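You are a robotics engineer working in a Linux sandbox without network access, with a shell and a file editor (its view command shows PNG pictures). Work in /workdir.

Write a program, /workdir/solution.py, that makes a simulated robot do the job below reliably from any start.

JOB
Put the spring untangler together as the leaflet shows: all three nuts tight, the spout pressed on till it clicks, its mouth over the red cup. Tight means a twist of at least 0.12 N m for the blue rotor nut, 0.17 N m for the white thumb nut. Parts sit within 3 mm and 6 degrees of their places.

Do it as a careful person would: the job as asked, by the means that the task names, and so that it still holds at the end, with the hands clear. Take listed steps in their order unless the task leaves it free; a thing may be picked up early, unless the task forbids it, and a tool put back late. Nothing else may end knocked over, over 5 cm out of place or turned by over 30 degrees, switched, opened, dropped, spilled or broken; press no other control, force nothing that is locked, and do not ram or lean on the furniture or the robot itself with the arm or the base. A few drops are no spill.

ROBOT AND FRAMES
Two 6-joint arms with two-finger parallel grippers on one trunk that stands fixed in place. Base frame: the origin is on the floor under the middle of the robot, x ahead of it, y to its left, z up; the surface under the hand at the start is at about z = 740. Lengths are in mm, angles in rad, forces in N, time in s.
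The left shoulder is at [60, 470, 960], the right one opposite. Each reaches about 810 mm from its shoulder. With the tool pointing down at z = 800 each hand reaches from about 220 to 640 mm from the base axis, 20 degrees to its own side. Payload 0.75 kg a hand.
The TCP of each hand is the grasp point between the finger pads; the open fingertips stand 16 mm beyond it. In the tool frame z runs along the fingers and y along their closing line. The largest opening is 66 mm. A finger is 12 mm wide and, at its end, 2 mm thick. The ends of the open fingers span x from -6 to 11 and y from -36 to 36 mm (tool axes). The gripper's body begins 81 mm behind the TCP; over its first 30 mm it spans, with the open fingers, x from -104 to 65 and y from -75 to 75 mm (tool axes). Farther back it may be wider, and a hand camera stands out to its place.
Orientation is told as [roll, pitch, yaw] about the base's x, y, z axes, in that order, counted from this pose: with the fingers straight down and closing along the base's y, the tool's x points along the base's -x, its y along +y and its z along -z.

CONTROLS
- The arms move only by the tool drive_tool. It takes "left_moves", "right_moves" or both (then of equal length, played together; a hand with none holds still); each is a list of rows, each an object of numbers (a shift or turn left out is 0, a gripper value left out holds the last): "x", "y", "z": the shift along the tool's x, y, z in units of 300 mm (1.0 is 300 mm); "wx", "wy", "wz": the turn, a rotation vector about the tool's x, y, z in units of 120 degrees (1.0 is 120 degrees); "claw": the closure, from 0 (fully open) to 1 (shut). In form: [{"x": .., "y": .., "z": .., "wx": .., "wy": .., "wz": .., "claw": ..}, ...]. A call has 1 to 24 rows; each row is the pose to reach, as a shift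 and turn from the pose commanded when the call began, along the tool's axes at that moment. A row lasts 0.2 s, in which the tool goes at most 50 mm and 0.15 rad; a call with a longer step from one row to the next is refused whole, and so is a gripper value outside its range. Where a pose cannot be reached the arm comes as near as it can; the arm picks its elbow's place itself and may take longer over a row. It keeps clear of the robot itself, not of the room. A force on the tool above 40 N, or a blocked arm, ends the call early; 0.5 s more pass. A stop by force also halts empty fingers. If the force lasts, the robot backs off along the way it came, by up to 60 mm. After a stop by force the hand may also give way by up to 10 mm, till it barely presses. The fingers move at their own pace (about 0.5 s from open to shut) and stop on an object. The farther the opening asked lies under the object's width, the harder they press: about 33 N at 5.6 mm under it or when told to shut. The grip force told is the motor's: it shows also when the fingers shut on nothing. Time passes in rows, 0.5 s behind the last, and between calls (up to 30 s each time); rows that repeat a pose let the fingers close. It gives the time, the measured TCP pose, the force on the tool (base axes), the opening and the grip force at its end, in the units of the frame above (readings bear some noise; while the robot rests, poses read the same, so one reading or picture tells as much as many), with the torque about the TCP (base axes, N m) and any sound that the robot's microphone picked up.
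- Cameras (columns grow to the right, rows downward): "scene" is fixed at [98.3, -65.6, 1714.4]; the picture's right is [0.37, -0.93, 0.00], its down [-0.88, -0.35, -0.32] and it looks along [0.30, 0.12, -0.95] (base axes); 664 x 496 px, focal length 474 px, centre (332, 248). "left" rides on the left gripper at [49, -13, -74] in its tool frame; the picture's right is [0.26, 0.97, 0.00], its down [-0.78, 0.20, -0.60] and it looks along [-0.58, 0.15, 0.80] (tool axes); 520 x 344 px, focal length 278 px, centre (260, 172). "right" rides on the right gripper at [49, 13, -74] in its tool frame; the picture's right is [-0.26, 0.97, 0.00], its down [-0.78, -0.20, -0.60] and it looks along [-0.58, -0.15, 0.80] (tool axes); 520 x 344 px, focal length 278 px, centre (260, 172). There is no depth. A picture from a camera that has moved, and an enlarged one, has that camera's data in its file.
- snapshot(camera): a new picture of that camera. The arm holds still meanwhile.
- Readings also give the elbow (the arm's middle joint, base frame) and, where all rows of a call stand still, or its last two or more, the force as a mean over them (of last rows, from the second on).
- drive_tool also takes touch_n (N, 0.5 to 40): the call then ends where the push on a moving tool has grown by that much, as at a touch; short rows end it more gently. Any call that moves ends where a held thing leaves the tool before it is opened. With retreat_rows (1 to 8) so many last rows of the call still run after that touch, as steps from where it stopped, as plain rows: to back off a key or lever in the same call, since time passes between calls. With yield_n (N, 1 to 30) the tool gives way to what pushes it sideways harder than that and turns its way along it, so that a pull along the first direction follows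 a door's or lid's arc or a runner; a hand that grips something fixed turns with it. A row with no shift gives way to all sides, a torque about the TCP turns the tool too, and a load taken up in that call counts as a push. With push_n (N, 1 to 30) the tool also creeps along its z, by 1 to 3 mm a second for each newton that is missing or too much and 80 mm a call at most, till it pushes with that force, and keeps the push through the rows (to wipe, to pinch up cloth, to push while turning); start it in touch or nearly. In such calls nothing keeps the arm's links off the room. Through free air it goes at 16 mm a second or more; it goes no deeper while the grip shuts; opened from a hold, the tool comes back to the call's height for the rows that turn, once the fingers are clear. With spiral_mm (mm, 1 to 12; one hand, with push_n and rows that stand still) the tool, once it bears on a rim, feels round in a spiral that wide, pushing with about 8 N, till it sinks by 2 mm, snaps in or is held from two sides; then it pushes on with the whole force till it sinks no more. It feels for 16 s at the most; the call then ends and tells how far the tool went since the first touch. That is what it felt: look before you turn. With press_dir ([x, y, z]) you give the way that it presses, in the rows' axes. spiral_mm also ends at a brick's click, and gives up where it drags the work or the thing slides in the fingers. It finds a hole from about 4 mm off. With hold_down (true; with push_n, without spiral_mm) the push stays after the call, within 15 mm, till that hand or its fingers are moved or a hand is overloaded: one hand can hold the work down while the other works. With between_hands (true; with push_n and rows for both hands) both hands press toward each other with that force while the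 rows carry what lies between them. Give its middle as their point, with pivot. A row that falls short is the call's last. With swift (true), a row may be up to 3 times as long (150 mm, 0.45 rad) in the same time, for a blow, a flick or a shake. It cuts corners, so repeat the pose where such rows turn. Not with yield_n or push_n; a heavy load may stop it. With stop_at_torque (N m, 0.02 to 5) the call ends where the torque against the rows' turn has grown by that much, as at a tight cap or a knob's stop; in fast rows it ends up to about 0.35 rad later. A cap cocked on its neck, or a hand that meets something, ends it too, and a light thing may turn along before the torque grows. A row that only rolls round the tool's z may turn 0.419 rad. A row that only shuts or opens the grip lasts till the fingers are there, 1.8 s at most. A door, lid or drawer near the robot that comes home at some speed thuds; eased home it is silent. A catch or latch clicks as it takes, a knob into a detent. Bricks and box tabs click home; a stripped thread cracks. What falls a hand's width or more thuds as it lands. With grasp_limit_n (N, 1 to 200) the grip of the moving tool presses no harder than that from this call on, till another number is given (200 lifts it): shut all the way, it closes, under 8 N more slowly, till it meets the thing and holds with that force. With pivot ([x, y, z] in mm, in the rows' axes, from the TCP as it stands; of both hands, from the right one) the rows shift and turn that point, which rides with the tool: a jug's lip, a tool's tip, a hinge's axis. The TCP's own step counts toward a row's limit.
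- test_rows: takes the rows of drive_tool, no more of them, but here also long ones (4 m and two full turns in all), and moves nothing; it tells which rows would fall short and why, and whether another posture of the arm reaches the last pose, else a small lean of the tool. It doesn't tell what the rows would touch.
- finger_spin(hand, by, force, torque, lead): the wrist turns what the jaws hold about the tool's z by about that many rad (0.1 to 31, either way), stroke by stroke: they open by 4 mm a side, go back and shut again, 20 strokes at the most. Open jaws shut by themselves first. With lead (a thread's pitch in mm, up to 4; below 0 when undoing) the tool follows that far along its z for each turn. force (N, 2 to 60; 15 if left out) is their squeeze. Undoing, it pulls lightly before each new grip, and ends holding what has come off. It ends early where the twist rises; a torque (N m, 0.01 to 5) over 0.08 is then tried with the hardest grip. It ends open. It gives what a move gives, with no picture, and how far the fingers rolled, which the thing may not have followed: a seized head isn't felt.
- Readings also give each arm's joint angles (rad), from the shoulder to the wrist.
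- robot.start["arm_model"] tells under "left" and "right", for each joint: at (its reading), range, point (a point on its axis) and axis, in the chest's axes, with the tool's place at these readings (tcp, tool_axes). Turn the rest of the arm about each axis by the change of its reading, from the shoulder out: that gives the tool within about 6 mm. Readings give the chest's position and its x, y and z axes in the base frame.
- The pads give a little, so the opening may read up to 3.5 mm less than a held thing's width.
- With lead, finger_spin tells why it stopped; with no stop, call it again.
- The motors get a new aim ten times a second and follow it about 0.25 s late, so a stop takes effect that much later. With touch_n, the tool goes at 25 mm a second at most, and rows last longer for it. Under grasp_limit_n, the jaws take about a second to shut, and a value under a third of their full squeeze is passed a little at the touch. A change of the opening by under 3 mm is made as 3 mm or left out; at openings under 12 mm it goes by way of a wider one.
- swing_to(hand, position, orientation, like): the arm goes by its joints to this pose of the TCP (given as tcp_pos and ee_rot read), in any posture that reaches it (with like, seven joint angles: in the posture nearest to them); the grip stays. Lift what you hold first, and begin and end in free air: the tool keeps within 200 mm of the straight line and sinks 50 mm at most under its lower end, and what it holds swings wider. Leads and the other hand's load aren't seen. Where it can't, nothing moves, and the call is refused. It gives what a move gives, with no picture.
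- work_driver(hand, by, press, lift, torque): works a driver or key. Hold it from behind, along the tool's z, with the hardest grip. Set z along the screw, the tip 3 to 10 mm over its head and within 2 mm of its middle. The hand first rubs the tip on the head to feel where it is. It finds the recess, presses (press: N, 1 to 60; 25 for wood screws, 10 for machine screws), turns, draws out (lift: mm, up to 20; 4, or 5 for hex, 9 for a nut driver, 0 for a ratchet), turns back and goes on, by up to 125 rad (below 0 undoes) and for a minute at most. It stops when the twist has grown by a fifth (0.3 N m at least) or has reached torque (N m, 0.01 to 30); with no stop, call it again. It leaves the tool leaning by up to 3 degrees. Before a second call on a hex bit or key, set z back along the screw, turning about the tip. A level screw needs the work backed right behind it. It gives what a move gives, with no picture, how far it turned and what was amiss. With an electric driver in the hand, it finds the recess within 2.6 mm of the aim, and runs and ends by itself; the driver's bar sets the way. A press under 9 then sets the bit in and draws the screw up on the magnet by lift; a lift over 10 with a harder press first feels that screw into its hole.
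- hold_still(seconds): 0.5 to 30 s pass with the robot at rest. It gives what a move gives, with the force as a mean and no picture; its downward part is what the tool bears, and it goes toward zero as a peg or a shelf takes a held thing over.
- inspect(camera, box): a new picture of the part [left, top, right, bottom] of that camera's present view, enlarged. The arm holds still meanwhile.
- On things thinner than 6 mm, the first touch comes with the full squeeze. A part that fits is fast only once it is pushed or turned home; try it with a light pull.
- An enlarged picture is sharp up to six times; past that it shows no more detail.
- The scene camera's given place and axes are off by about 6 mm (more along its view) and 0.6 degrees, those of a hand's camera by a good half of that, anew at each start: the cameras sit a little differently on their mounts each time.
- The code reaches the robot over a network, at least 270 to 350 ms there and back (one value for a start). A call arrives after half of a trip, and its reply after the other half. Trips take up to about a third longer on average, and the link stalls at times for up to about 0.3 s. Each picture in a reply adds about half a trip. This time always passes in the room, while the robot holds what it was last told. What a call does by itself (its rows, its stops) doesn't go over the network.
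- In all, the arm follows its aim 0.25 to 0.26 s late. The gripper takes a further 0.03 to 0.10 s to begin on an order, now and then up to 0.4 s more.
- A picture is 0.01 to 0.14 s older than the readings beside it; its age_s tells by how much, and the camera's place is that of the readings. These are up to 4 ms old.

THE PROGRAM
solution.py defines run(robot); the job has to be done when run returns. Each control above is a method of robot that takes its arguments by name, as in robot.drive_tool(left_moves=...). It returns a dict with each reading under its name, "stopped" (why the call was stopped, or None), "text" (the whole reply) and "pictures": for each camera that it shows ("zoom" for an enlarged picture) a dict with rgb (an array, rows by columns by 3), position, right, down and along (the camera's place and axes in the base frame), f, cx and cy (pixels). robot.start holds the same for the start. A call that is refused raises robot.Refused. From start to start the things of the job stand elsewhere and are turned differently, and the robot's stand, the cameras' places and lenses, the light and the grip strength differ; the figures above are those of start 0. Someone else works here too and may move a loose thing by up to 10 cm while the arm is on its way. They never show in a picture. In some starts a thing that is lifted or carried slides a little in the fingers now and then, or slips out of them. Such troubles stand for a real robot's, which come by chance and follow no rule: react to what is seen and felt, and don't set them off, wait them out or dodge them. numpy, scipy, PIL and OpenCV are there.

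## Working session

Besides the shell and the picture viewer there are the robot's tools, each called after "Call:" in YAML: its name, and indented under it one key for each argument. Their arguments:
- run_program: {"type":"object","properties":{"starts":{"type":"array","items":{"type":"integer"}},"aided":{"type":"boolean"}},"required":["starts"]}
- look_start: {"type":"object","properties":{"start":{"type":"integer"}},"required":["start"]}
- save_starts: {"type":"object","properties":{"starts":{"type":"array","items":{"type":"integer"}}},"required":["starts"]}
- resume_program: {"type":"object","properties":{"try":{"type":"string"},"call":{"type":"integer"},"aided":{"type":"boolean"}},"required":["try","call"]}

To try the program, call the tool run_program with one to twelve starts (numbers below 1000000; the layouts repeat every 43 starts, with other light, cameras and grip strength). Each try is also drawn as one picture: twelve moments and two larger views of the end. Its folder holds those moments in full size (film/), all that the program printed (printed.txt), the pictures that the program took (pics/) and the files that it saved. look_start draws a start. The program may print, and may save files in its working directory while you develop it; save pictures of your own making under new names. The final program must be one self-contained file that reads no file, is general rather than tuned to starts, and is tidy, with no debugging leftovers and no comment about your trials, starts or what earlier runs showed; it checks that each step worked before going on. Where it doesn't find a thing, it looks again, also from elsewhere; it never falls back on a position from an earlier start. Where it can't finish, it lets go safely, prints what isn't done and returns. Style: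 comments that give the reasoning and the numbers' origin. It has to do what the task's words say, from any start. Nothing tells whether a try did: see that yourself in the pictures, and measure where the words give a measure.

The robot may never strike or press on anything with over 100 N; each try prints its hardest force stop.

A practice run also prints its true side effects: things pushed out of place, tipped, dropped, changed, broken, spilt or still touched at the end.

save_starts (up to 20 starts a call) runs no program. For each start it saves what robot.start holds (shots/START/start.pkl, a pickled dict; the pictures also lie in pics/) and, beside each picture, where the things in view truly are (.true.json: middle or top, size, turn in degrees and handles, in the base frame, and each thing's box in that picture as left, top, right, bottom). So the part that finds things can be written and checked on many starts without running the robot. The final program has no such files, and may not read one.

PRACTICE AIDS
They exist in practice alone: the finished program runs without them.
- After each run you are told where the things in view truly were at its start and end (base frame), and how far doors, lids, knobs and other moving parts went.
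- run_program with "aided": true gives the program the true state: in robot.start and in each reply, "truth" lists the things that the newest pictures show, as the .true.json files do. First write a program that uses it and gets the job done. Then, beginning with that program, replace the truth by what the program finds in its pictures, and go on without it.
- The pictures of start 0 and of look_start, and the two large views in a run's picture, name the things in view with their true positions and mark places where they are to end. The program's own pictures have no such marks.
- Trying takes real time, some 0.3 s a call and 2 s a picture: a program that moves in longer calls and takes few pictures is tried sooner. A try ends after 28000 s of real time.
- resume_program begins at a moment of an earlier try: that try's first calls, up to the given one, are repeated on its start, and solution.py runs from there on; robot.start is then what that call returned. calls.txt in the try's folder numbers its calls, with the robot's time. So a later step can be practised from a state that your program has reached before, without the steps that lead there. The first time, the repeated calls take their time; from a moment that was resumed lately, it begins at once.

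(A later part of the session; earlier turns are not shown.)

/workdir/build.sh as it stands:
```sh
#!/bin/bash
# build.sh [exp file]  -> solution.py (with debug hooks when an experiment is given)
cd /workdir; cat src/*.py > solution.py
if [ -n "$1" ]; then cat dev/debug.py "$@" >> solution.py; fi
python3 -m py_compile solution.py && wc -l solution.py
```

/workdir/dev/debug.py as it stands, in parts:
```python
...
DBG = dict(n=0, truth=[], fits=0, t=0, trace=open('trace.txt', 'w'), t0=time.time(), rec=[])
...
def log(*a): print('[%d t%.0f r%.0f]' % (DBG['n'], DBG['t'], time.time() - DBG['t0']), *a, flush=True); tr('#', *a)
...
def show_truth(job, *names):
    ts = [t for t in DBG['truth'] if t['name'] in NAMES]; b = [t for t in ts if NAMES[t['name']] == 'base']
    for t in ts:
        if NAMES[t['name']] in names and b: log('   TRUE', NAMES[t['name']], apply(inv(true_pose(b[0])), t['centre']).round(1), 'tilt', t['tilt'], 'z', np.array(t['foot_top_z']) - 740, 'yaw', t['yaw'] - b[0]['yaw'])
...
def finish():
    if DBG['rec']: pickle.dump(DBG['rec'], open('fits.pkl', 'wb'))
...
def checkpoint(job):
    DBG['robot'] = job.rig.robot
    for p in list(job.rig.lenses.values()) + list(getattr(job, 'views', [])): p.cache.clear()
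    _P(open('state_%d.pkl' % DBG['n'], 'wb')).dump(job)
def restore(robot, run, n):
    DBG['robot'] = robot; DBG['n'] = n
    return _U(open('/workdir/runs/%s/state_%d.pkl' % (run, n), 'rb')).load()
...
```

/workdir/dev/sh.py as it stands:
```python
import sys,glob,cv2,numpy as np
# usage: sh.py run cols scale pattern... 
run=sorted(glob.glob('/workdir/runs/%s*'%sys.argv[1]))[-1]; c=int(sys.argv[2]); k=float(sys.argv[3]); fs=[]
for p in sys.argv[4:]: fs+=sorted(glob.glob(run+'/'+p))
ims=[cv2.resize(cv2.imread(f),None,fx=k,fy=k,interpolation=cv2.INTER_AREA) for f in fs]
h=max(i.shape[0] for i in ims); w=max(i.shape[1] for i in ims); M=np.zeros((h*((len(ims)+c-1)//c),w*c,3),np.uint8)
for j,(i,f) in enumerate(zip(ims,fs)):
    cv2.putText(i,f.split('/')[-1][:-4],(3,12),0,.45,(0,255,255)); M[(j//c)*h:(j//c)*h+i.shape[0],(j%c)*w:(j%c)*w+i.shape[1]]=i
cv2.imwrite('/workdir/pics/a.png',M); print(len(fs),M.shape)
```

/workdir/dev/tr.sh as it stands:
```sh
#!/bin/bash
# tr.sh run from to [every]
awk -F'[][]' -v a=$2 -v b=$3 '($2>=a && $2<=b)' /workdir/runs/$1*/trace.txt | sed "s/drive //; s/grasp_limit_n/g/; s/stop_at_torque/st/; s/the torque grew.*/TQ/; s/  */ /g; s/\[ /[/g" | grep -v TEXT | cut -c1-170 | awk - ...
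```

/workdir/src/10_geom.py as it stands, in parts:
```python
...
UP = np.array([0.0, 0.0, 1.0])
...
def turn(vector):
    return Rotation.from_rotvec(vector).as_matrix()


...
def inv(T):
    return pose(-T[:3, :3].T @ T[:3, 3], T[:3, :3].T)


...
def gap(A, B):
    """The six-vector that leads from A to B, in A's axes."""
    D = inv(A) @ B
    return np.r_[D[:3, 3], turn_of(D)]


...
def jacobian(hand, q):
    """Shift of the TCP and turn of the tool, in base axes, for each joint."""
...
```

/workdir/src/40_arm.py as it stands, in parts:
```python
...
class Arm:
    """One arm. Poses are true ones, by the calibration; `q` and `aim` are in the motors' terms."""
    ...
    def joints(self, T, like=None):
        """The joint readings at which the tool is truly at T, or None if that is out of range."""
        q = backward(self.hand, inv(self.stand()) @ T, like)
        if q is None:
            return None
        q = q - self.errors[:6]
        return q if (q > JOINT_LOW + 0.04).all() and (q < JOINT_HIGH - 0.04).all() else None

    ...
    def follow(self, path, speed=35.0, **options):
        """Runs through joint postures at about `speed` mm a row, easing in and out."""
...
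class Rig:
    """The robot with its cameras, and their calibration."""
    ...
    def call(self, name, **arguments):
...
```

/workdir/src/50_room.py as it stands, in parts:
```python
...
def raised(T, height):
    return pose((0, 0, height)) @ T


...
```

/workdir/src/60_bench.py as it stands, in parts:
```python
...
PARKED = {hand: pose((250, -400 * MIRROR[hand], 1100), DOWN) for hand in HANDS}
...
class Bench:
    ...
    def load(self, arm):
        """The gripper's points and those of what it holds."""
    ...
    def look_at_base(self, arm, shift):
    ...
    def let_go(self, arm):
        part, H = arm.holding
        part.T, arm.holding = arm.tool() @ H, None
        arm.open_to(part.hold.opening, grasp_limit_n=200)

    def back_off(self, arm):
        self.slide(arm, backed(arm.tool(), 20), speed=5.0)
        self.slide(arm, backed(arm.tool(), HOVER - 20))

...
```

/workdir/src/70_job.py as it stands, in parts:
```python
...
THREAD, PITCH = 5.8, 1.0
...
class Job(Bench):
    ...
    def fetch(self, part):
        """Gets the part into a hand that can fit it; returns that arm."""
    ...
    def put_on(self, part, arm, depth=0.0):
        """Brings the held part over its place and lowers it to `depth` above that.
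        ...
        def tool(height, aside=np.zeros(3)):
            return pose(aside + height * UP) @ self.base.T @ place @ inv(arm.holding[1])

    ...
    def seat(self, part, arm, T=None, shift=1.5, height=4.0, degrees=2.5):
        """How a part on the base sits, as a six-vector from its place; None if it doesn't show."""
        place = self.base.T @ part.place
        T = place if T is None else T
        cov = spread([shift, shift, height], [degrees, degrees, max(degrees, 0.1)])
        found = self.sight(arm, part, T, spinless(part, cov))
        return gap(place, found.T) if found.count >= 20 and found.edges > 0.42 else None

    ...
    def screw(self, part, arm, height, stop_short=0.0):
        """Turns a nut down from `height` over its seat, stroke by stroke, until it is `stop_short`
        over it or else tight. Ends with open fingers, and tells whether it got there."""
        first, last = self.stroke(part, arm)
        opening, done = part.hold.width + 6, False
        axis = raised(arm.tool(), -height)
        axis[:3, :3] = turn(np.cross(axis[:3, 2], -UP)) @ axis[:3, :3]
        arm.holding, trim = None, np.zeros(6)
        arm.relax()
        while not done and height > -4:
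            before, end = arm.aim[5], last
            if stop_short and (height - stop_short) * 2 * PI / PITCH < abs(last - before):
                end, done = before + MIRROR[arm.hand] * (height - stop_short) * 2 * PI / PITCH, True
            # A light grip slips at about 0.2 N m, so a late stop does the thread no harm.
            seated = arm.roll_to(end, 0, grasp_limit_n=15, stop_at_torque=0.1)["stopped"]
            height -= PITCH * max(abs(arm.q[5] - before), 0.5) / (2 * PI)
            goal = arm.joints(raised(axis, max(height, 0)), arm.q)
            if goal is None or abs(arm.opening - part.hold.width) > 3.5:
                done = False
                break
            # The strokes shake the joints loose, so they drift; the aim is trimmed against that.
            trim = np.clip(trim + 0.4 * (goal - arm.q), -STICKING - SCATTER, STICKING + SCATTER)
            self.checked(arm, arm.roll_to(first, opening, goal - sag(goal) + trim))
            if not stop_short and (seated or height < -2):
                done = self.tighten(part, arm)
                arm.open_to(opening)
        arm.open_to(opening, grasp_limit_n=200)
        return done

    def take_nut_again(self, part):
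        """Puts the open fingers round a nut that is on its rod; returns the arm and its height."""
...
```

Call:
resume_program:
  try: "020_start4"
  call: 527
  aided: true

```text
start 4: the program ran to its end; ended at 1273 s after 199 calls; force stops 0; side effects: none; picture: runs/022_start4/film.png
truly, at the start (base frame, mm): untangler base middle [468.0, 55.0, 823.0], turned 6.0 degrees; orange rotor middle [418.0, 176.0, 748.0], turned 81.0 degrees; clear drum middle [437.0, 293.0, 775.0], turned -150.0 degrees; black drum lid middle [294.0, 319.0, 751.0], turned -90.0 degrees; red catch cup middle [283.0, -138.0, 764.0], turned 159.0 degrees; yellow funnel middle [305.0, 0.0, 766.0], turned 119.0 degrees; blue rotor nut middle [413.0, -185.0, 747.0], turned -90.0 degrees; white thumb nut middle [385.0, -97.0, 747.0], turned 46.0 degrees; white thumb nut middle [259.0, 135.0, 747.0], turned -153.0 degrees; grey outlet spout middle [320.0, 136.0, 749.0], turned 93.0 degrees; brass thumb nut middle [413.0, -233.0, 747.0], turned -90.0 degrees; ram bar middle [350.0, -290.0, 747.0], turned -90.0 degrees; steel lever middle [280.0, -293.0, 754.0], turned 180.0 degrees; peg board middle [485.0, -101.0, 759.0], turned -90.0 degrees; red spacer middle [473.0, -235.0, 750.0], turned -90.0 degrees; brass thumb nut middle [413.0, -293.0, 747.0], turned -90.0 degrees
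truly, at the end (base frame, mm): untangler base middle [445.0, 144.0, 823.0], turned 2.0 degrees; orange rotor middle [411.0, 143.0, 829.0], turned -17.0 degrees; clear drum middle [412.0, 143.0, 847.0], turned -177.0 degrees; black drum lid middle [410.0, 144.0, 895.0], turned 2.0 degrees; red catch cup middle [283.0, -138.0, 764.0], turned 159.0 degrees; yellow funnel middle [305.0, 0.0, 766.0], turned 119.0 degrees; white thumb nut middle [409.0, 195.0, 897.0], turned 124.0 degrees; white thumb nut middle [412.0, 91.0, 902.0], turned -38.0 degrees; grey outlet spout middle [320.0, 136.0, 749.0], turned 93.0 degrees; peg board middle [485.0, -101.0, 759.0], turned -90.0 degrees; leaflet middle [707.0, 48.0, 873.0], turned -83.0 degrees; black ball knob middle [280.0, -440.0, 753.0], turned -90.0 degrees; steel lever middle [280.0, -293.0, 754.0], turned 180.0 degrees; brass die middle [350.0, -440.0, 751.0], turned -90.0 degrees; ram bar middle [350.0, -290.0, 747.0], turned -90.0 degrees; brass thumb nut middle [413.0, -233.0, 747.0], turned -90.0 degrees
[559 t1035 r163]   peck True [ 0.38  0.27 18.5 ] True [ 0.52  0.18 11.28] [-0.14 -0.05  5.55]
[559 t1035 r163] short 5.549910946990735
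[562 t1042 r179] False
[567 t1047 r184]   sits [-0.77  0.28  2.3  -0.   -0.01  0.  ]
[567 t1047 r184]    TRUE lid [ -0.   -0.8 153. ] tilt 0 z [142. 164.] yaw 0.0
[567 t1047 r184]    TRUE white nut [  0.2 -51.9 163. ] tilt 0 z [155. 170.] yaw 167.0
[575 t1064 r193] height 0.21223826653454125
[666 t1189 r446]   tightened to 0.38 N m [0.   0.26 0.31 0.27 0.25 0.32 0.31 0.24 0.27 0.37 0.33 0.32 0.26 0.3  0.3  0.25 0.34 0.32 0.3  0.28 0.34 0.27 0.25 0.31 0.28 0.2  0.37 0.31 0.25 0.4  0.28 0.3  0.25 0.36 0.38]
[668 t1192 r448] True
[673 t1196 r452]   sits [ 0.24  0.37 -2.17 -0.01  0.04 -0.  ]
[673 t1196 r452]    TRUE lid [  0.    1.2 155. ] tilt 3 z [141. 169.] yaw 0.0
[673 t1196 r452]    TRUE white nut [  0.8  52.2 157. ] tilt 0 z [149. 165.] yaw 121.0
[673 t1196 r452]    TRUE white nut [  0.2 -51.9 163. ] tilt 0 z [155. 170.] yaw 162.0
[685 t1216 r463] height 3.8623646259501356
[723 t1268 r559] False
Traceback (most recent call last):
  File "solution.py", line 2110, in run
    arm, h = job.take_nut_again(p); log('height', h); log(job.screw(p, arm, h)); done(p, arm)
                                                                                 ~~~~^^^^^^^^
  File "solution.py", line 2106, in done
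    job.back_off(arm); job.check_base(arm, 2); log('  sits', job.seat(part, arm)); part.fitted = True;  show_truth(job, part.name, 'lid'); checkpoint(job)
                       ~~~~~~~~~~~~~~^^^^^^^^
  File "solution.py", line 1844, in check_base
    raise Lost("the base isn't where it was")
<run_path>.Lost: the base isn't where it was
```

```bash
cd /workdir && dev/tr.sh 022 553 567; echo; dev/tr.sh 022 575 590; echo; dev/tr.sh 022 685 723
```

```text
[553] l 1 [410.8 89.8 923.4] F [8.6 -7.9 -1.1] M [-0.11 -0.01 -0.03] o 23.8 33.0 
[554] l 1 [411.7 89.5 925.4] F [3.8 -4.5 -2.3] M [0.13 0.08 -0.01] o 23.8 33.1 
[555] l 1 [411.6 89.3 926. ] F [7.1 -8. -0.3] M [0.2 0.11 0. ] o 23.8 32.6 
[555] home True 4
[556] l 2 [411.9 89.2 924.4] F [0.9 -1.7 3.1] M [0.1 0.16 0. ] o 23.8 32.8 
[557] l 2 [411.4 89.8 921.9] F [-5. 5.4 0.5] M [-0.19 -0.12 0.01] o 23.8 33.3 
[558] l 2 [411.7 89.3 918.8] F [-4.7 6.2 -0.7] M [-0.12 -0.17 0.01] o 23.8 33.0 
[559] l 5 [412. 89. 913.] F [7.5 -7.9 0.2] M [0.24 -0.09 -0.02] o 23.8 33.0 
[559] # peck True [0.38 0.27 18.5 ] True [0.52 0.18 11.28] [-0.14 -0.05 5.55]
[559] # short 5.549910946990735
[560] l 3 [412. 89. 913.1] F [-2.1 1.4 -3.7] M [-0.18 -0.39 -0.02] o 23.8 33.1 
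[561] l 16 [411.7 88.5 913.4] F [0.7 -0.9 -0.3] M [0.08 -0.09 0.02] o 24.0 16.0 {'g': 15, 'st': 0.1} 
[562] l 2 [411.7 88.1 913.6] F [-0.8 1.1 -1.7] M [-0.07 0.01 0. ] o 30.0 0.0 {'g': 200} 
[562] # False
[563] l 7 [412.9 87.8 932.1] F [1.7 -1.7 -4. ] M [-0.11 -0.13 -0.01] o 30.0 0.1 
[564] l 5 [412.4 87.8 964.1] F [-0.5 1.8 -3.5] M [-0.11 -0.12 -0.03] o 30.0 0.1 
[565] fit base left f639 e0.60 p0.92 n369 [-0.56 -0.16 -0.29] [-0.02 0.01 0.19] [409.77 140.65 739.41] 0.1s
[566] fit base left f669 e0.59 p0.92 n366 [0.1 0.02 -0.1 ] [-0.02 -0.01 0.04] [409.89 140.7 739.32] 0.1s
[567] fit white nut left f1152 e0.51 p0.95 n132 [-0.77 0.28 2.3 ] [-0.06 -0.4 0. ] [410.78 89.02 891.61] 0.1s
[567] # sits [-0.77 0.28 2.3 -0. -0.01 0. ]
[567] # TRUE lid [-0. -0.8 153. ] tilt 0 z [142. 164.] yaw 0.0
[567] # TRUE white nut [0.2 -51.9 163. ] tilt 0 z [155. 170.] yaw 167.0

[575] l 1 [408.2 192. 909.7] F [0. -0.3 2. ] M [-0.14 -0.08 0.02] o 37.0 0.0 
[575] home True 1
[575] # height 0.21223826653454125
[576] l 3 [407.1 192.5 909.7] F [-0.9 0.1 -1.6] M [-0.02 -0.06 -0.02] o 37.0 0.0 
[577] l 8 [408.2 192.6 909.5] F [-1.6 1.7 -0.1] M [0.04 0.02 0.06] o 24.0 12.4 {'g': 15, 'st': 0.1} 
[578] l 15 [408.6 190.6 909.5] F [0.6 -0.4 -1.8] M [-0.05 -0.12 -0.01] o 30.0 0.0 
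[579] l 15 [409.8 192.4 909.3] F [-1.4 1.8 -2.2] M [-0.03 -0.13 0.07] o 23.2 13.0 {'g': 15, 'st': 0.1} 
[580] l 15 [407.7 190.4 909.5] F [0.4 -1.5 -2. ] M [-0.01 -0.09 0.01] o 30.2 0.0 
[581] l 15 [407.3 193.3 909.3] F [1.7 0.5 -0.2] M [-0.04 0.13 -0.15] o 23.2 14.9 {'g': 15, 'st': 0.1} stopped in row 9 (left hand): TQ
[582] l 9 [407.6 192.2 909.4] F [-1.9 1.4 -1. ] M [-0.13 -0.08 0.04] o 30.2 0.1 
[583] l 2 [407.5 191.9 909.5] F [-0.9 1.3 -0.7] M [-0.09 0.06 0.02] o 23.8 33.1 {'g': 200} 
[584] l 1 [407.6 192. 909.5] F [-1.8 2. 1.2] M [-0.09 -0.31 0.14] o 23.8 32.7 
[585] l 1 [407.6 191.9 909.4] F [-0.6 -0.3 1.9] M [0.03 0.07 0.17] o 23.8 32.4 
[586] l 1 [407.6 192. 909.4] F [-0.5 0.1 2.6] M [0.06 0.04 0.14] o 23.8 33.1 
[587] l 1 [407.3 191.7 909.4] F [-1.1 0.6 1.9] M [0.07 0.1 0.07] o 23.5 32.8 
[588] l 1 [407.3 191.1 909.6] F [-1.8 0.5 0.7] M [-0.02 -0.05 0.07] o 23.2 33.0 
[589] l 1 [407. 190.9 909.6] F [-1.2 0.9 0.1] M [-0.06 -0.05 0.12] o 23.0 32.7 
[590] l 1 [407. 190.9 909.6] F [-1.1 0.6 2.2] M [0.04 0.13 0.19] o 23.0 33.1 

[685] l 1 [411.9 89.9 914.3] F [0.3 -1.2 -3.7] M [-0.04 0.01 0.01] o 37.0 0.0 
[685] home True 5
[685] # height 3.8623646259501356
[686] l 3 [412.6 89.2 914.7] F [-3.1 3. -0.5] M [-0.11 -0.13 0.01] o 37.0 0.0 
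[687] l 16 [412.2 89.7 913.4] F [-0.6 0.6 -0.1] M [0.13 -0.01 -0.11] o 23.2 12.3 {'g': 15, 'st': 0.1} stopped in row 5 (left hand): TQ
[688] l 5 [411.3 90.1 913.3] F [-3.9 4.5 -2.2] M [-0.14 -0.11 0.04] o 30.2 0.0 
[689] l 2 [411.9 89.5 913.5] F [4.5 -4.1 1.4] M [0.25 0.37 0.02] o 23.8 32.7 {'g': 200} 
[690] l 1 [411.8 89.5 913.6] F [-2.9 3.2 -0.4] M [0.04 -0.07 0.07] o 23.8 33.0 
[691] l 1 [411.9 89.5 913.5] F [-1.3 2.3 0. ] M [0.04 -0.04 0.08] o 23.8 33.1 
[692] l 1 [411.9 89.5 913.5] F [2.8 -3.6 1.5] M [0.18 0.37 0.09] o 23.8 32.9 
[693] l 1 [411.9 89.5 913.6] F [-5.7 7. -0.8] M [-0.18 -0.29 0.1 ] o 23.8 32.9 
[694] l 1 [412. 89.3 913.5] F [0.5 -2. 0.2] M [-0.04 0.02 0.16] o 23.8 32.9 
[695] l 1 [412. 89.5 913.6] F [-5.8 5.8 -1.2] M [-0.16 -0.3 0.17] o 23.8 33.1 
[696] l 1 [412.1 89.4 913.5] F [1.3 -3.7 1. ] M [-0.05 0.02 0.15] o 23.8 33.3 
[697] l 1 [412.1 89.4 913.6] F [-4.9 6.1 0.4] M [-0.17 -0.33 0.08] o 23.8 33.0 
[698] l 1 [412.1 89.4 913.6] F [-2.8 1.8 -1. ] M [-0.13 -0.22 0.1 ] o 23.8 33.1 
[699] l 1 [412.2 89.4 913.6] F [-2.8 2.7 -0.1] M [-0.19 -0.3 0.1 ] o 23.5 33.3 
[700] l 1 [412.2 89.4 913.6] F [-2.9 3.8 0.2] M [-0.13 -0.25 0.13] o 23.5 32.9 
[701] l 1 [412.3 89.3 913.5] F [4.2 -5.7 3. ] M [0.06 0.22 0.12] o 23.5 33.3 
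[702] l 1 [412.3 89.3 913.6] F [-1.4 -0.2 -0.3] M [-0.13 -0.21 0.12] o 23.5 33.3 
[703] l 1 [412.3 89.3 913.6] F [-1.1 1. -0.1] M [-0.15 -0.23 0.05] o 23.5 33.4 
[704] l 1 [412.3 89.3 913.6] F [0.3 0.6 0.1] M [-0.17 -0.25 0.09] o 23.5 33.0 
[705] l 1 [412.3 89.2 913.6] F [1.7 -1.9 0.3] M [-0.05 -0.16 0.11] o 23.5 32.7 
[706] l 1 [412.4 89.2 913.6] F [1.1 -2.1 -0.2] M [-0.16 -0.19 0.12] o 23.5 33.4 
[707] l 1 [412.4 89.1 913.6] F [-1.1 0.7 -0.6] M [-0.18 -0.21 0.1 ] o 23.5 32.8 
[708] l 1 [412.4 89.2 913.5] F [-0.3 -0.2 -0.2] M [-0.05 -0.2 0.13] o 23.5 33.0 
[709] l 1 [412.4 89.2 913.6] F [2. -1.5 -0.6] M [-0.07 -0.16 0.1 ] o 23.5 33.2 
[710] l 1 [412.4 89.1 913.6] F [-0.8 0.7 0.4] M [-0.08 -0.16 0.08] o 23.5 32.8 
[711] l 1 [412.4 89.1 913.6] F [-1.6 1.2 -0.2] M [-0.08 -0.24 0.09] o 23.5 33.3 
[712] l 1 [412.4 89.1 913.5] F [1. -0.8 -0.6] M [0.03 -0.08 0.11] o 23.5 32.6 
[713] l 1 [412.6 89. 913.6] F [0.9 0.1 -0.7] M [0.07 -0.12 0.15] o 23.5 33.0 
[714] l 1 [412.6 88.9 913.6] F [0.3 -0.5 0.2] M [-0.01 -0.08 0.14] o 23.5 33.4 
[715] l 1 [412.7 88.9 913.6] F [6.2 -7.1 5.2] M [0.13 0.22 0.17] o 23.5 33.2 
[716] l 1 [412.6 88.9 913.6] F [1.8 -3.5 0.6] M [-0.16 -0.16 0.07] o 23.5 32.3 
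[717] l 1 [412.6 88.9 913.6] F [0.8 0.1 -0.9] M [-0.11 -0.1 0.06] o 23.5 33.0 
[718] l 1 [412.6 88.8 913.6] F [-0.7 1.6 -0.5] M [-0.24 -0.18 0.04] o 23.5 33.0 
[719] l 1 [412.6 88.8 913.7] F [-0.9 1.6 0.5] M [-0.29 -0.2 0.09] o 23.5 33.1 
[720] l 1 [412.7 88.8 913.6] F [4.8 -5.5 3.2] M [-0.01 0. 0.08] o 23.5 32.7 
[721] l 2 [412.5 88.8 913.6] F [2. -2.3 0. ] M [-0.08 -0.15 -0.01] o 30.5 0.1 
[722] l 12 [411.4 88.8 913.1] F [5. -6. 3.3] M [0.14 0.23 -0.1 ] o 23.2 15.1 {'g': 15, 'st': 0.1} stopped in row 10 (left hand): TQ
[723] l 2 [411. 89.3 913.2] F [-2.5 3.1 -1.4] M [-0.1 -0.15 0. ] o 30.0 0.0 {'g': 200} 
[723] # False
```

```bash
cd /workdir && dev/tr.sh 022 724 730; python3 dev/sh.py 022 3 0.9 'fits/056[5-7]*' 'fits/072*'
```

```text
[724] l 7 [409.6 90.7 927.9] F [1.5 -1.6 -4.3] M [-0.05 -0.15 -0.01] o 30.0 0.1 
[725] l 5 [408.2 91.6 957.3] F [1.8 -2.2 -4.3] M [-0.05 -0.15 -0.02] o 30.0 0.0 
[726] fit base left f397 e0.46 p0.92 n257 [-1.83 -0.61 0.32] [0.04 -0.01 -0.47] [408.97 140.6 739.98] 0.1s
4 (620, 1404, 3)
```

View /workdir/pics/a.png

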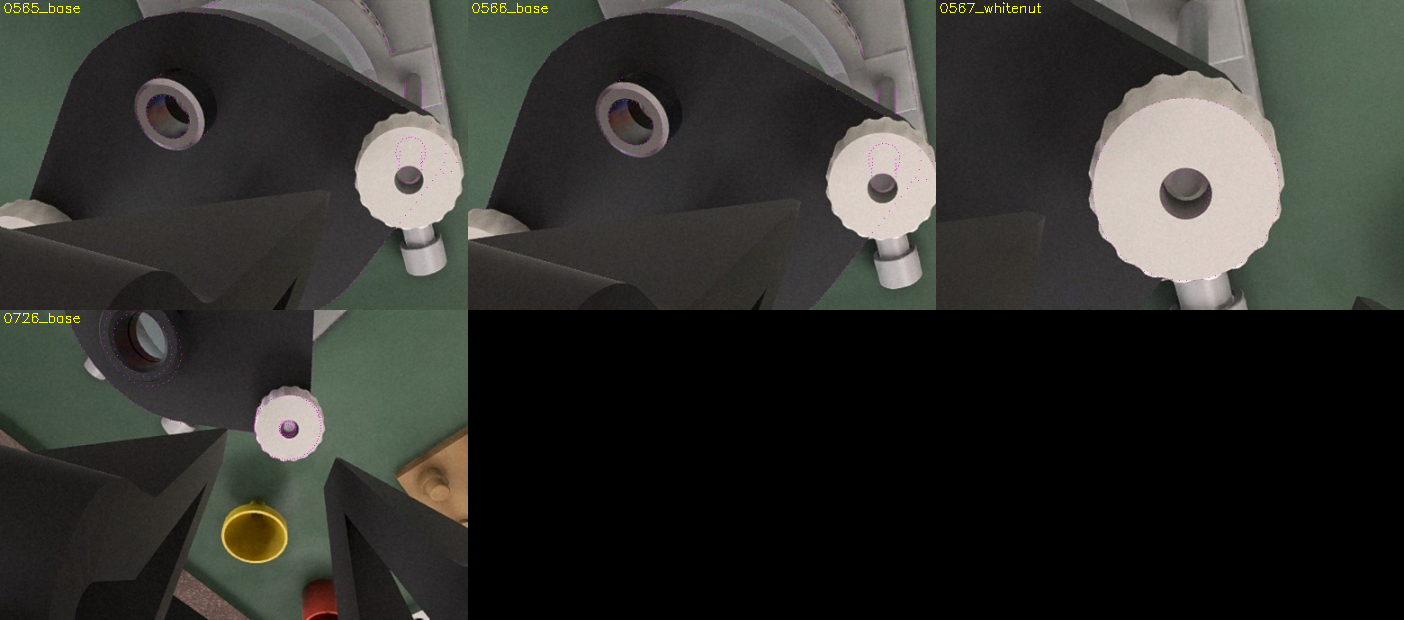

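```bash
cd /workdir && ls shots/15/pics && python3 -c "
import cv2,numpy as np
ims=[cv2.imread(sorted(__import__('glob').glob('shots/%d/pics/*scene.png'%k))[0]) for k in (3,15,11,17)]
cv2.imwrite('pics/a.png',np.vstack([np.hstack(ims[:2]),np.hstack(ims[2:])]))
import json,glob
for k in range(20):
    d=json.load(open(sorted(glob.glob('shots/%d/pics/*scene.json'%k))[0])); print(k,np.round(d['position']).tolist(),np.round(d['along'],2).tolist(),round(d['f']))
"
```

```text
000_left.json
000_left.png
000_left.true.json
000_right.json
000_right.png
000_right.true.json
000_scene.json
000_scene.png
000_scene.true.json
0 [98.0, -66.0, 1714.0] [0.3, 0.12, -0.95] 474
1 [1.0, -5.0, 2014.0] [0.34, 0.03, -0.94] 681
2 [-65.0, -191.0, 2062.0] [0.3, 0.17, -0.94] 681
3 [110.0, -95.0, 1724.0] [0.3, 0.07, -0.95] 553
4 [95.0, 11.0, 1729.0] [0.23, 0.04, -0.97] 533
5 [199.0, 206.0, 1738.0] [0.18, -0.17, -0.97] 607
6 [53.0, 201.0, 2090.0] [0.24, -0.08, -0.97] 671
7 [96.0, 22.0, 2092.0] [0.23, -0.01, -0.97] 681
8 [13.0, 346.0, 2062.0] [0.28, -0.27, -0.92] 681
9 [256.0, 66.0, 1738.0] [0.2, -0.03, -0.98] 570
10 [249.0, 13.0, 1768.0] [0.13, -0.1, -0.99] 530
11 [55.0, 212.0, 2096.0] [0.22, -0.24, -0.94] 681
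12 [88.0, -19.0, 2068.0] [0.23, 0.05, -0.97] 681
13 [324.0, 226.0, 1686.0] [0.13, -0.28, -0.95] 576
14 [-14.0, -180.0, 2061.0] [0.34, 0.16, -0.93] 681
15 [-232.0, -1240.0, 1840.0] [0.39, 0.71, -0.59] 681
16 [188.0, 41.0, 1780.0] [0.22, -0.15, -0.96] 567
17 [150.0, 177.0, 1730.0] [0.26, -0.19, -0.95] 678
18 [256.0, -10.0, 1750.0] [0.15, 0.02, -0.99] 511
19 [232.0, 231.0, 1764.0] [0.12, -0.16, -0.98] 448
```

View /workdir/pics/a.png

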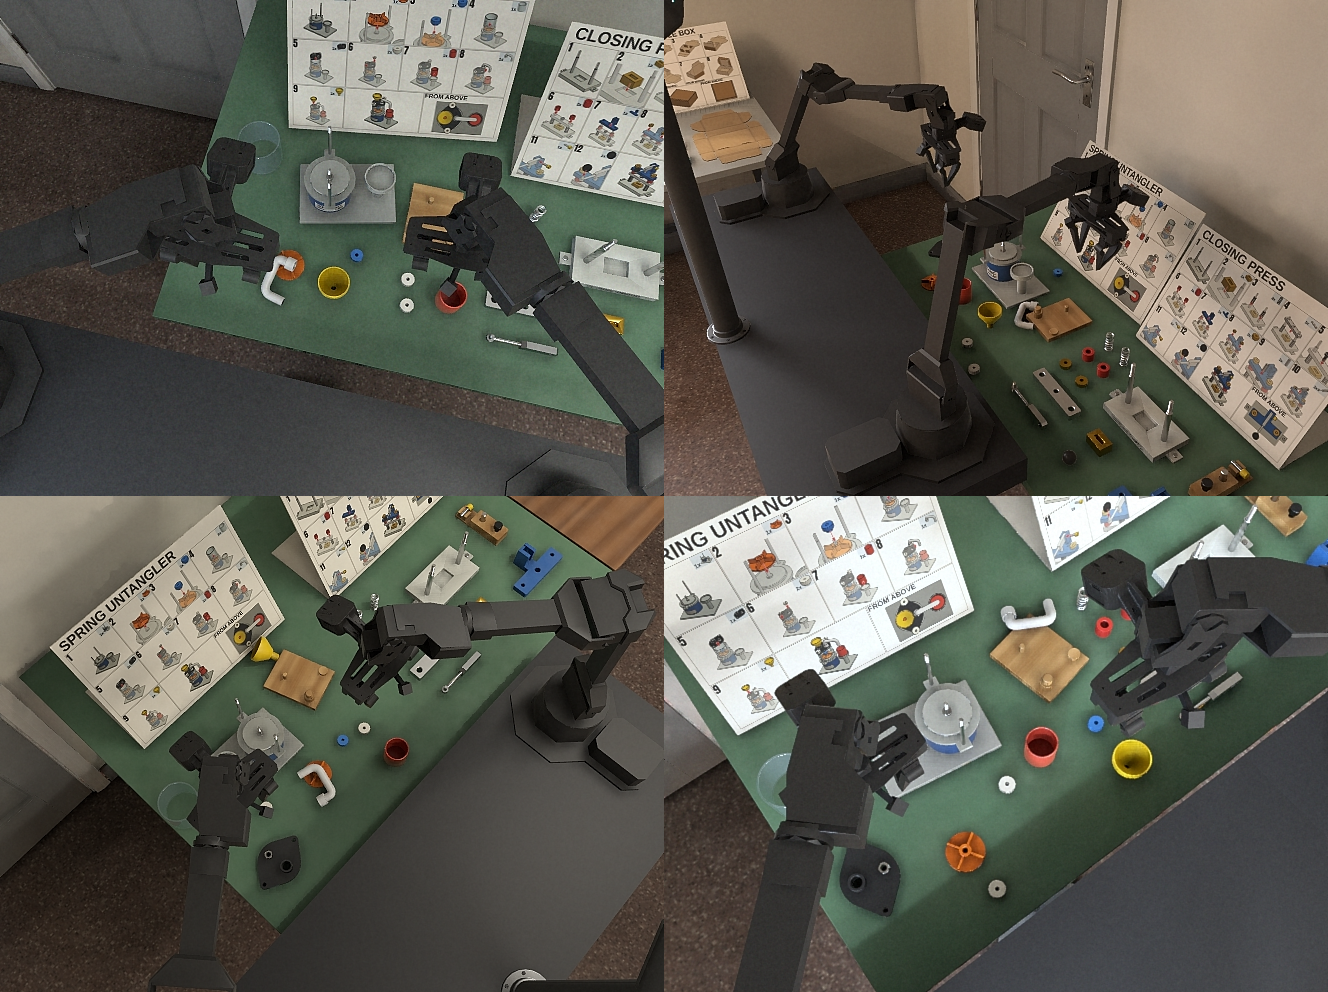

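```bash
cd /workdir && python3 - <<'E'
p='src/70_job.py'; s=open(p).read()
s=s.replace('''            goal = arm.joints(raised(axis, max(height, 0)), arm.q)
            if goal is None or abs(arm.opening - part.hold.width) > 3.5:
                done = False
                break
''','''            if abs(arm.opening - part.hold.width) > 3.5:
                done = False
                break
            goal = posture + sink * (max(height, 0) - start)
''')
s=s.replace('''        axis = raised(arm.tool(), -height)
        axis[:3, :3] = turn(np.cross(axis[:3, 2], -UP)) @ axis[:3, :3]
''','''        steer, start = np.linalg.inv(jacobian(arm.hand, arm.q + arm.errors[:6])), height
        posture, sink = arm.q + steer[:, 3:] @ np.cross(arm.tool()[:3, 2], -UP), steer[:, 2]
''')
open(p,'w').write(s)
E
cat > dev/exp3.py <<'E'
def run(robot):
    job = restore(robot, '022_start4', 559); arm = job.arms['left']; a, b = job.parts[4:6]; DBG['keep'] = True
    def done(part, arm):
        job.back_off(arm); log('  base', job.look_at_base(arm, 2)); log('  sits', job.seat(part, arm)); part.fitted = True;  show_truth(job, part.name, 'lid'); checkpoint(job)
    job.check_base = lambda arm, shift: job.look_at_base(arm, shift)
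    del job.check_base
    Job.check_base = lambda self, arm, shift: self.look_at_base(arm, shift)
    try:
        log(job.screw(b, arm, THREAD)); done(b, arm)
        for p in (a, b):
            arm, h = job.take_nut_again(p); log('height', h); log(job.screw(p, arm, h)); done(p, arm)
        for part in job.parts[6:7] + job.parts[8:]:
            log('==', part.name); arm = job.fetch(part)
            log('  held', gap(inv(part.hold.G), arm.holding[1]))
            left = job.put_on(part, arm); log('  short by', left); job.let_go(arm); done(part, arm)
    except Exception: traceback.print_exc(file=sys.stdout)
    finish()
E
./build.sh dev/exp3.py
```

```text
2119 solution.py
```

Call:
resume_program:
  try: "022_start4"
  call: 559
  aided: true

```text
start 4: the program ran to its end; ended at 1519 s after 306 calls; force stops 0; side effects: none; picture: runs/023_start4/film.png
truly, at the start (base frame, mm): untangler base middle [468.0, 55.0, 823.0], turned 6.0 degrees; orange rotor middle [418.0, 176.0, 748.0], turned 81.0 degrees; clear drum middle [437.0, 293.0, 775.0], turned -150.0 degrees; black drum lid middle [294.0, 319.0, 751.0], turned -90.0 degrees; red catch cup middle [283.0, -138.0, 764.0], turned 159.0 degrees; yellow funnel middle [305.0, 0.0, 766.0], turned 119.0 degrees; blue rotor nut middle [413.0, -185.0, 747.0], turned -90.0 degrees; white thumb nut middle [385.0, -97.0, 747.0], turned 46.0 degrees; white thumb nut middle [259.0, 135.0, 747.0], turned -153.0 degrees; grey outlet spout middle [320.0, 136.0, 749.0], turned 93.0 degrees; brass thumb nut middle [413.0, -233.0, 747.0], turned -90.0 degrees; ram bar middle [350.0, -290.0, 747.0], turned -90.0 degrees; steel lever middle [280.0, -293.0, 754.0], turned 180.0 degrees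; peg board middle [485.0, -101.0, 759.0], turned -90.0 degrees; red spacer middle [473.0, -235.0, 750.0], turned -90.0 degrees; brass thumb nut middle [413.0, -293.0, 747.0], turned -90.0 degrees
truly, at the end (base frame, mm): untangler base middle [435.0, 136.0, 823.0], turned -6.0 degrees; orange rotor middle [401.0, 140.0, 829.0], turned -24.0 degrees; clear drum middle [402.0, 140.0, 847.0], turned 176.0 degrees; black drum lid middle [401.0, 140.0, 893.0], turned -6.0 degrees; red catch cup middle [493.0, 131.0, 836.0], turned -133.0 degrees; yellow funnel middle [383.0, 142.0, 913.0], turned 129.0 degrees; blue rotor nut middle [401.0, 140.0, 844.0], turned 129.0 degrees; white thumb nut middle [406.0, 192.0, 897.0], turned -60.0 degrees; white thumb nut middle [395.0, 88.0, 897.0], turned -37.0 degrees; grey outlet spout middle [315.0, 138.0, 749.0], turned 87.0 degrees; black ball knob middle [280.0, -440.0, 753.0], turned -90.0 degrees; steel lever middle [280.0, -293.0, 754.0], turned 180.0 degrees; brass die middle [350.0, -440.0, 751.0], turned -90.0 degrees; peg board middle [485.0, -101.0, 759.0], turned -90.0 degrees; leaflet middle [707.0, 48.0, 873.0], turned -83.0 degrees; ram bar middle [350.0, -290.0, 747.0], turned -90.0 degrees
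[647 t1198 r369] False
[650 t1202 r373]   base False
[651 t1202 r374]   sits None
[651 t1202 r374]    TRUE lid [ -0.2  -0.2 153. ] tilt 1 z [142. 165.] yaw 0.0
[651 t1202 r374]    TRUE white nut [ -0.6  52.2 158. ] tilt 0 z [151. 166.] yaw -43.0
[651 t1202 r374]    TRUE white nut [  0.  -51.5 157. ] tilt 0 z [150. 165.] yaw -32.0
[660 t1220 r384] height 0.1106271410011459
[767 t1359 r744]   tightened to 0.39 N m [0.   0.28 0.42 0.39]
[769 t1362 r747] True
[772 t1366 r750]   base True
[773 t1366 r751]   sits [-0.38 -0.14 -0.78 -0.05  0.02 -0.  ]
[773 t1366 r751]    TRUE lid [ -0.2   0.4 153. ] tilt 0 z [142. 164.] yaw 0.0
[773 t1366 r751]    TRUE white nut [ -0.6  51.7 157. ] tilt 0 z [150. 165.] yaw -54.0
[773 t1366 r751]    TRUE white nut [ -0.8 -51.9 157. ] tilt 0 z [150. 165.] yaw -32.0
[783 t1382 r761] height -0.9895843014533057
[786 t1388 r769] False
[789 t1392 r772]   base True
[790 t1392 r773]   sits [ 0.01 -0.1  -1.19 -0.04  0.   -0.  ]
[790 t1392 r773]    TRUE lid [ -0.2   0.4 153. ] tilt 0 z [142. 164.] yaw 0.0
[790 t1392 r773]    TRUE white nut [ -0.7  52.7 157. ] tilt 0 z [150. 165.] yaw -54.0
[790 t1392 r773]    TRUE white nut [ -0.8 -51.9 157. ] tilt 0 z [150. 165.] yaw -31.0
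[790 t1392 r773] == cup
[812 t1425 r797]   held [-1.04  0.17  0.77  0.01  0.    1.05]
[829 t1459 r841]   peck True [-0.45  0.03  7.12] True [-0.56 -0.58  2.22] [-0.82  0.42 -0.32]
[829 t1459 r841]   short by -0.3237701042143044
[833 t1465 r847]   base True
[834 t1465 r848]   sits [ 0.19  0.53 -0.   -0.   -0.   -0.  ]
[834 t1465 r848]    TRUE lid [ -0.2   0.4 153. ] tilt 0 z [142. 164.] yaw 0.0
[834 t1465 r848]    TRUE cup [92.2  1.1 96. ] tilt 0 z [ 72. 120.] yaw -127.0
[834 t1465 r848] == funnel
[849 t1493 r868]   held [-1.56  0.29  0.54 -0.01  0.01 -3.14]
[860 t1511 r891]   peck True [ 0.06 -0.02 15.79] True [ 1.7  -0.09  7.85] [ 1.4  -1.   -0.51]
[860 t1511 r891]   short by -0.5098081110900239
[864 t1517 r896]   base True
[865 t1517 r897]   sits [-0.5   0.63 -2.38  0.    0.    0.  ]
[865 t1517 r897]    TRUE lid [ -0.2   0.4 153. ] tilt 0 z [142. 164.] yaw 0.0
[865 t1517 r897]    TRUE funnel [-18.3   0.5 173. ] tilt 0 z [147. 199.] yaw 135.0
```

```bash
cd /workdir && dev/tr.sh 023 560 647 | cut -c1-120 | awk 'NR<=24 || NR%4==0'; echo; dev/tr.sh 023 660 767 | grep -E "st'|200|#" | cut -c1-130; dev/tr.sh 023 783 786
```

```text
[560] l 3 [411.7 88.9 913. ] F [-3.2 3.3 -3.9] M [-0.15 -0.38 0. ] o 23.8 33.2 
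[561] l 16 [411.3 88.4 913.3] F [0.3 0. -1.7] M [-0.05 -0.09 0.03] o 23.2 14.9 {'g': 15, 'st': 0.1} 
[562] l 15 [411.7 89.3 911.8] F [-2.2 1.8 -2.9] M [-0.07 -0.16 -0.03] o 30.2 0.0 
[563] l 15 [411.5 88.6 911.9] F [3.7 -5.2 0.1] M [0.04 0.17 0.03] o 24.3 12.8 {'g': 15, 'st': 0.1} 
[564] l 15 [412.9 89.7 912.1] F [4.4 -6.1 0. ] M [0.13 0.05 -0.02] o 30.2 0.0 
[565] l 15 [410.9 88.7 912.1] F [-0.1 -0.9 -2.6] M [-0.16 -0.04 -0.02] o 23.2 15.9 {'g': 15, 'st': 0.1} 
[566] l 15 [412.8 89.4 913.3] F [4.8 -5.6 -0.1] M [0.13 0. -0.01] o 30.2 0.1 
[567] l 15 [410.7 88.7 913.1] F [-3.2 3.7 0.1] M [-0.19 -0.03 0.01] o 24.3 12.6 {'g': 15, 'st': 0.1} 
[568] l 15 [414.6 89.5 914.1] F [4.7 -4.4 0.1] M [0.11 0.15 0.01] o 30.2 0.0 
[569] l 15 [410.5 88.4 913.4] F [-3.7 3.9 0.1] M [-0.23 -0.02 0.07] o 23.2 15.2 {'g': 15, 'st': 0.1} 
[570] l 15 [414. 89.4 913.8] F [-5. 5.7 -0.9] M [-0.08 -0.14 0.02] o 30.2 0.0 
[571] l 15 [411. 88.3 913.4] F [-0.1 -1.1 4. ] M [0.1 0.2 0.03] o 24.3 12.4 {'g': 15, 'st': 0.1} 
[572] l 15 [413.9 90.4 910.8] F [3.2 -2.4 0.7] M [0.08 0.09 0.01] o 30.8 0.1 
[573] l 15 [408.5 87.5 910.5] F [-3.1 2.1 3.7] M [-0.03 -0.07 0.07] o 24.3 12.8 {'g': 15, 'st': 0.1} 
[574] l 15 [412.9 90. 910.4] F [-3.2 3.9 -0.1] M [0.03 0.08 -0.01] o 30.2 0.2 
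[575] l 15 [409.1 87.9 909.3] F [-0.5 -2.1 7.3] M [0.07 0.22 0.06] o 24.6 13.3 {'g': 15, 'st': 0.1} 
[576] l 15 [413.2 90.6 908. ] F [-3.4 4.6 0.4] M [0. -0.06 -0.06] o 30.2 0.0 
[577] l 15 [412.2 85.5 908.8] F [2. -2.6 -3.2] M [0.23 -0.01 -0.17] o 23.2 14.7 {'g': 15, 'st': 0.1} stopped in row 9 (l
[578] l 9 [413.1 92.5 906.6] F [0.7 -1.3 2.8] M [0.03 0.12 0.06] o 30.2 0.1 
[579] l 2 [413.4 92.6 906.4] F [3.6 -3.5 6.8] M [0.22 0.31 -0.02] o 23.5 33.0 {'g': 200} 
[580] l 1 [413.5 92.6 906.5] F [-1. 1.4 0. ] M [-0.02 0.17 0.13] o 23.5 33.5 
[581] l 1 [413.6 92.4 906.4] F [0. 1.9 1.4] M [0.05 0.24 0.13] o 23.2 33.3 
[582] l 1 [414.1 92.6 906.4] F [-1. 1.1 1.1] M [0.03 0.22 0.11] o 23.0 32.4 
[583] l 1 [414.4 92.9 906.5] F [-2.7 3.9 -0.3] M [-0.02 -0.13 0.15] o 23.0 33.5 
[587] l 1 [415.6 92.6 906.4] F [1. 0.4 -0.3] M [0.2 0.11 0.25] o 22.7 33.0 
[591] l 1 [415.7 91.9 906.3] F [5.1 -5.8 2.5] M [0.22 0.08 0.2 ] o 22.7 33.1 
[595] l 1 [415. 91.1 906.3] F [1.5 -1.7 -0.1] M [-0.11 0.11 0.26] o 22.7 33.5 
[599] l 1 [414.6 90.4 906.3] F [3.8 -4.9 2. ] M [0.19 0.06 0.29] o 22.7 33.0 
[603] l 1 [414.9 90. 906.2] F [5.5 -7.1 2.5] M [-0.01 0.23 0.28] o 22.7 32.9 
[607] l 1 [414.4 89.5 906.4] F [5.8 -7.9 1.4] M [0.16 0. 0.3 ] o 22.7 33.0 
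[611] l 1 [414.5 89. 906.3] F [8.8 -10.3 6.7] M [-0.02 0.29 0.33] o 22.7 33.0 
[615] l 1 [414. 88.3 906.1] F [9.7 -11.7 7.3] M [0.15 0.32 0.26] o 22.7 33.1 
[619] l 1 [412.7 88.3 906.1] F [5.1 -7.1 2.1] M [-0.11 0.1 0.31] o 22.7 33.1 
[623] l 1 [412.7 87.7 906.1] F [1.2 -3.1 -0.3] M [-0.13 0.11 0.31] o 22.7 32.9 
[627] l 1 [412.8 87.3 906.1] F [6.8 -10.6 6.2] M [-0.01 0.3 0.32] o 22.7 33.0 
[631] l 1 [411.6 87. 906.1] F [2.5 -5.6 -0.5] M [-0.02 0.1 0.32] o 22.7 33.6 
[635] l 1 [411.3 86.6 906. ] F [2.7 -5.1 0.4] M [-0.07 0.14 0.35] o 22.7 32.9 
[639] l 1 [411.4 86.2 906. ] F [6.1 -9. 2.8] M [-0.01 0.18 0.27] o 22.7 33.2 
[643] l 1 [409.7 86.6 906. ] F [-1.2 -2.1 0.1] M [-0.26 -0.05 0.23] o 22.7 32.8 
[647] l 2 [410.8 84.9 906.7] F [2.2 -2. 0.7] M [-0.19 -0.11 0.02] o 30.5 0.0 {'g': 200} 

[660] # height 0.1106271410011459
[662] l 8 [406.3 188.8 911.6] F [8.1 -6.6 0.8] M [0.03 -0.02 0.09] o 23.8 12.6 {'g': 15, 'st': 0.1} 
[664] l 15 [403.7 189.5 913.1] F [0.6 -0.6 0. ] M [-0.08 0.08 -0.09] o 23.2 14.5 {'g': 15, 'st': 0.1} stopped in row 10 (left hand
[666] l 2 [404.5 188.6 912.7] F [-2.4 2.6 1.4] M [0.07 0.09 0. ] o 22.7 33.2 {'g': 200} 
[698] l 12 [404.4 189.6 912.1] F [-0.2 -0.7 1.5] M [-0.09 0.03 -0.09] o 23.2 12.7 {'g': 15, 'st': 0.1} stopped in row 5 (left hand
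[700] l 2 [405. 188.5 912.2] F [-6.1 4.6 -0.1] M [-0.1 0.04 -0.02] o 22.7 33.4 {'g': 200} 
[762] l 12 [407.2 189.9 911.1] F [2.7 -1.2 0.4] M [-0.07 -0.06 -0.12] o 24.6 15.0 {'g': 15, 'st': 0.1} stopped in row 5 (left hand
[764] l 2 [404.9 187.2 911. ] F [-1.6 1.1 0.3] M [0.1 -0.05 -0.03] o 23.2 32.5 {'g': 200} 
[767] # tightened to 0.39 N m [0. 0.28 0.42 0.39]
[783] l 1 [394.7 86.2 908. ] F [1.3 -1.6 -3.1] M [0.07 0.14 -0.01] o 37.5 0.1 
[783] home True 4
[783] # height -0.9895843014533057
[784] l 3 [395.7 85.7 910.8] F [-6. 6.8 -1.5] M [-0.12 -0.1 -0.04] o 37.5 0.0 
[785] l 16 [390.1 79.3 911.4] F [0.9 -3.7 -1.6] M [0.1 0.07 -0.01] o 20.8 14.2 {'g': 15, 'st': 0.1} stopped in row 6 (left hand): TQ
[786] l 2 [394.5 84.7 911.7] F [-2. 2.8 -1.6] M [-0.15 -0.12 0.01] o 30.5 0.1 {'g': 200} 
[786] # False
```

```bash
cd /workdir
cat > dev/exp5.py <<'E'
def run(robot):
    rig = Rig(robot)
    for arm in rig.arms.values(): arm.follow(np.linspace(arm.q, arm.joints(PARKED[arm.hand]), 8)[1:])
    out = dict(wide=rig.call('snapshot', camera='scene')['pictures']['scene'], tiles={})
    h, w = out['wide']['rgb'].shape[:2]
    for i, j in product(range(4), repeat=2):
        box = [i * w // 4, j * h // 4, (i + 1) * w // 4, (j + 1) * h // 4]
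        out['tiles'][i, j] = rig.call('inspect', camera='scene', box=box)['pictures']['zoom']
    out['truth'] = robot.start.get('truth'); out['start'] = dict(robot.start)
    pickle.dump(out, open('mosaic.pkl', 'wb'))
E
./build.sh dev/exp5.py
```

```text
2112 solution.py
```

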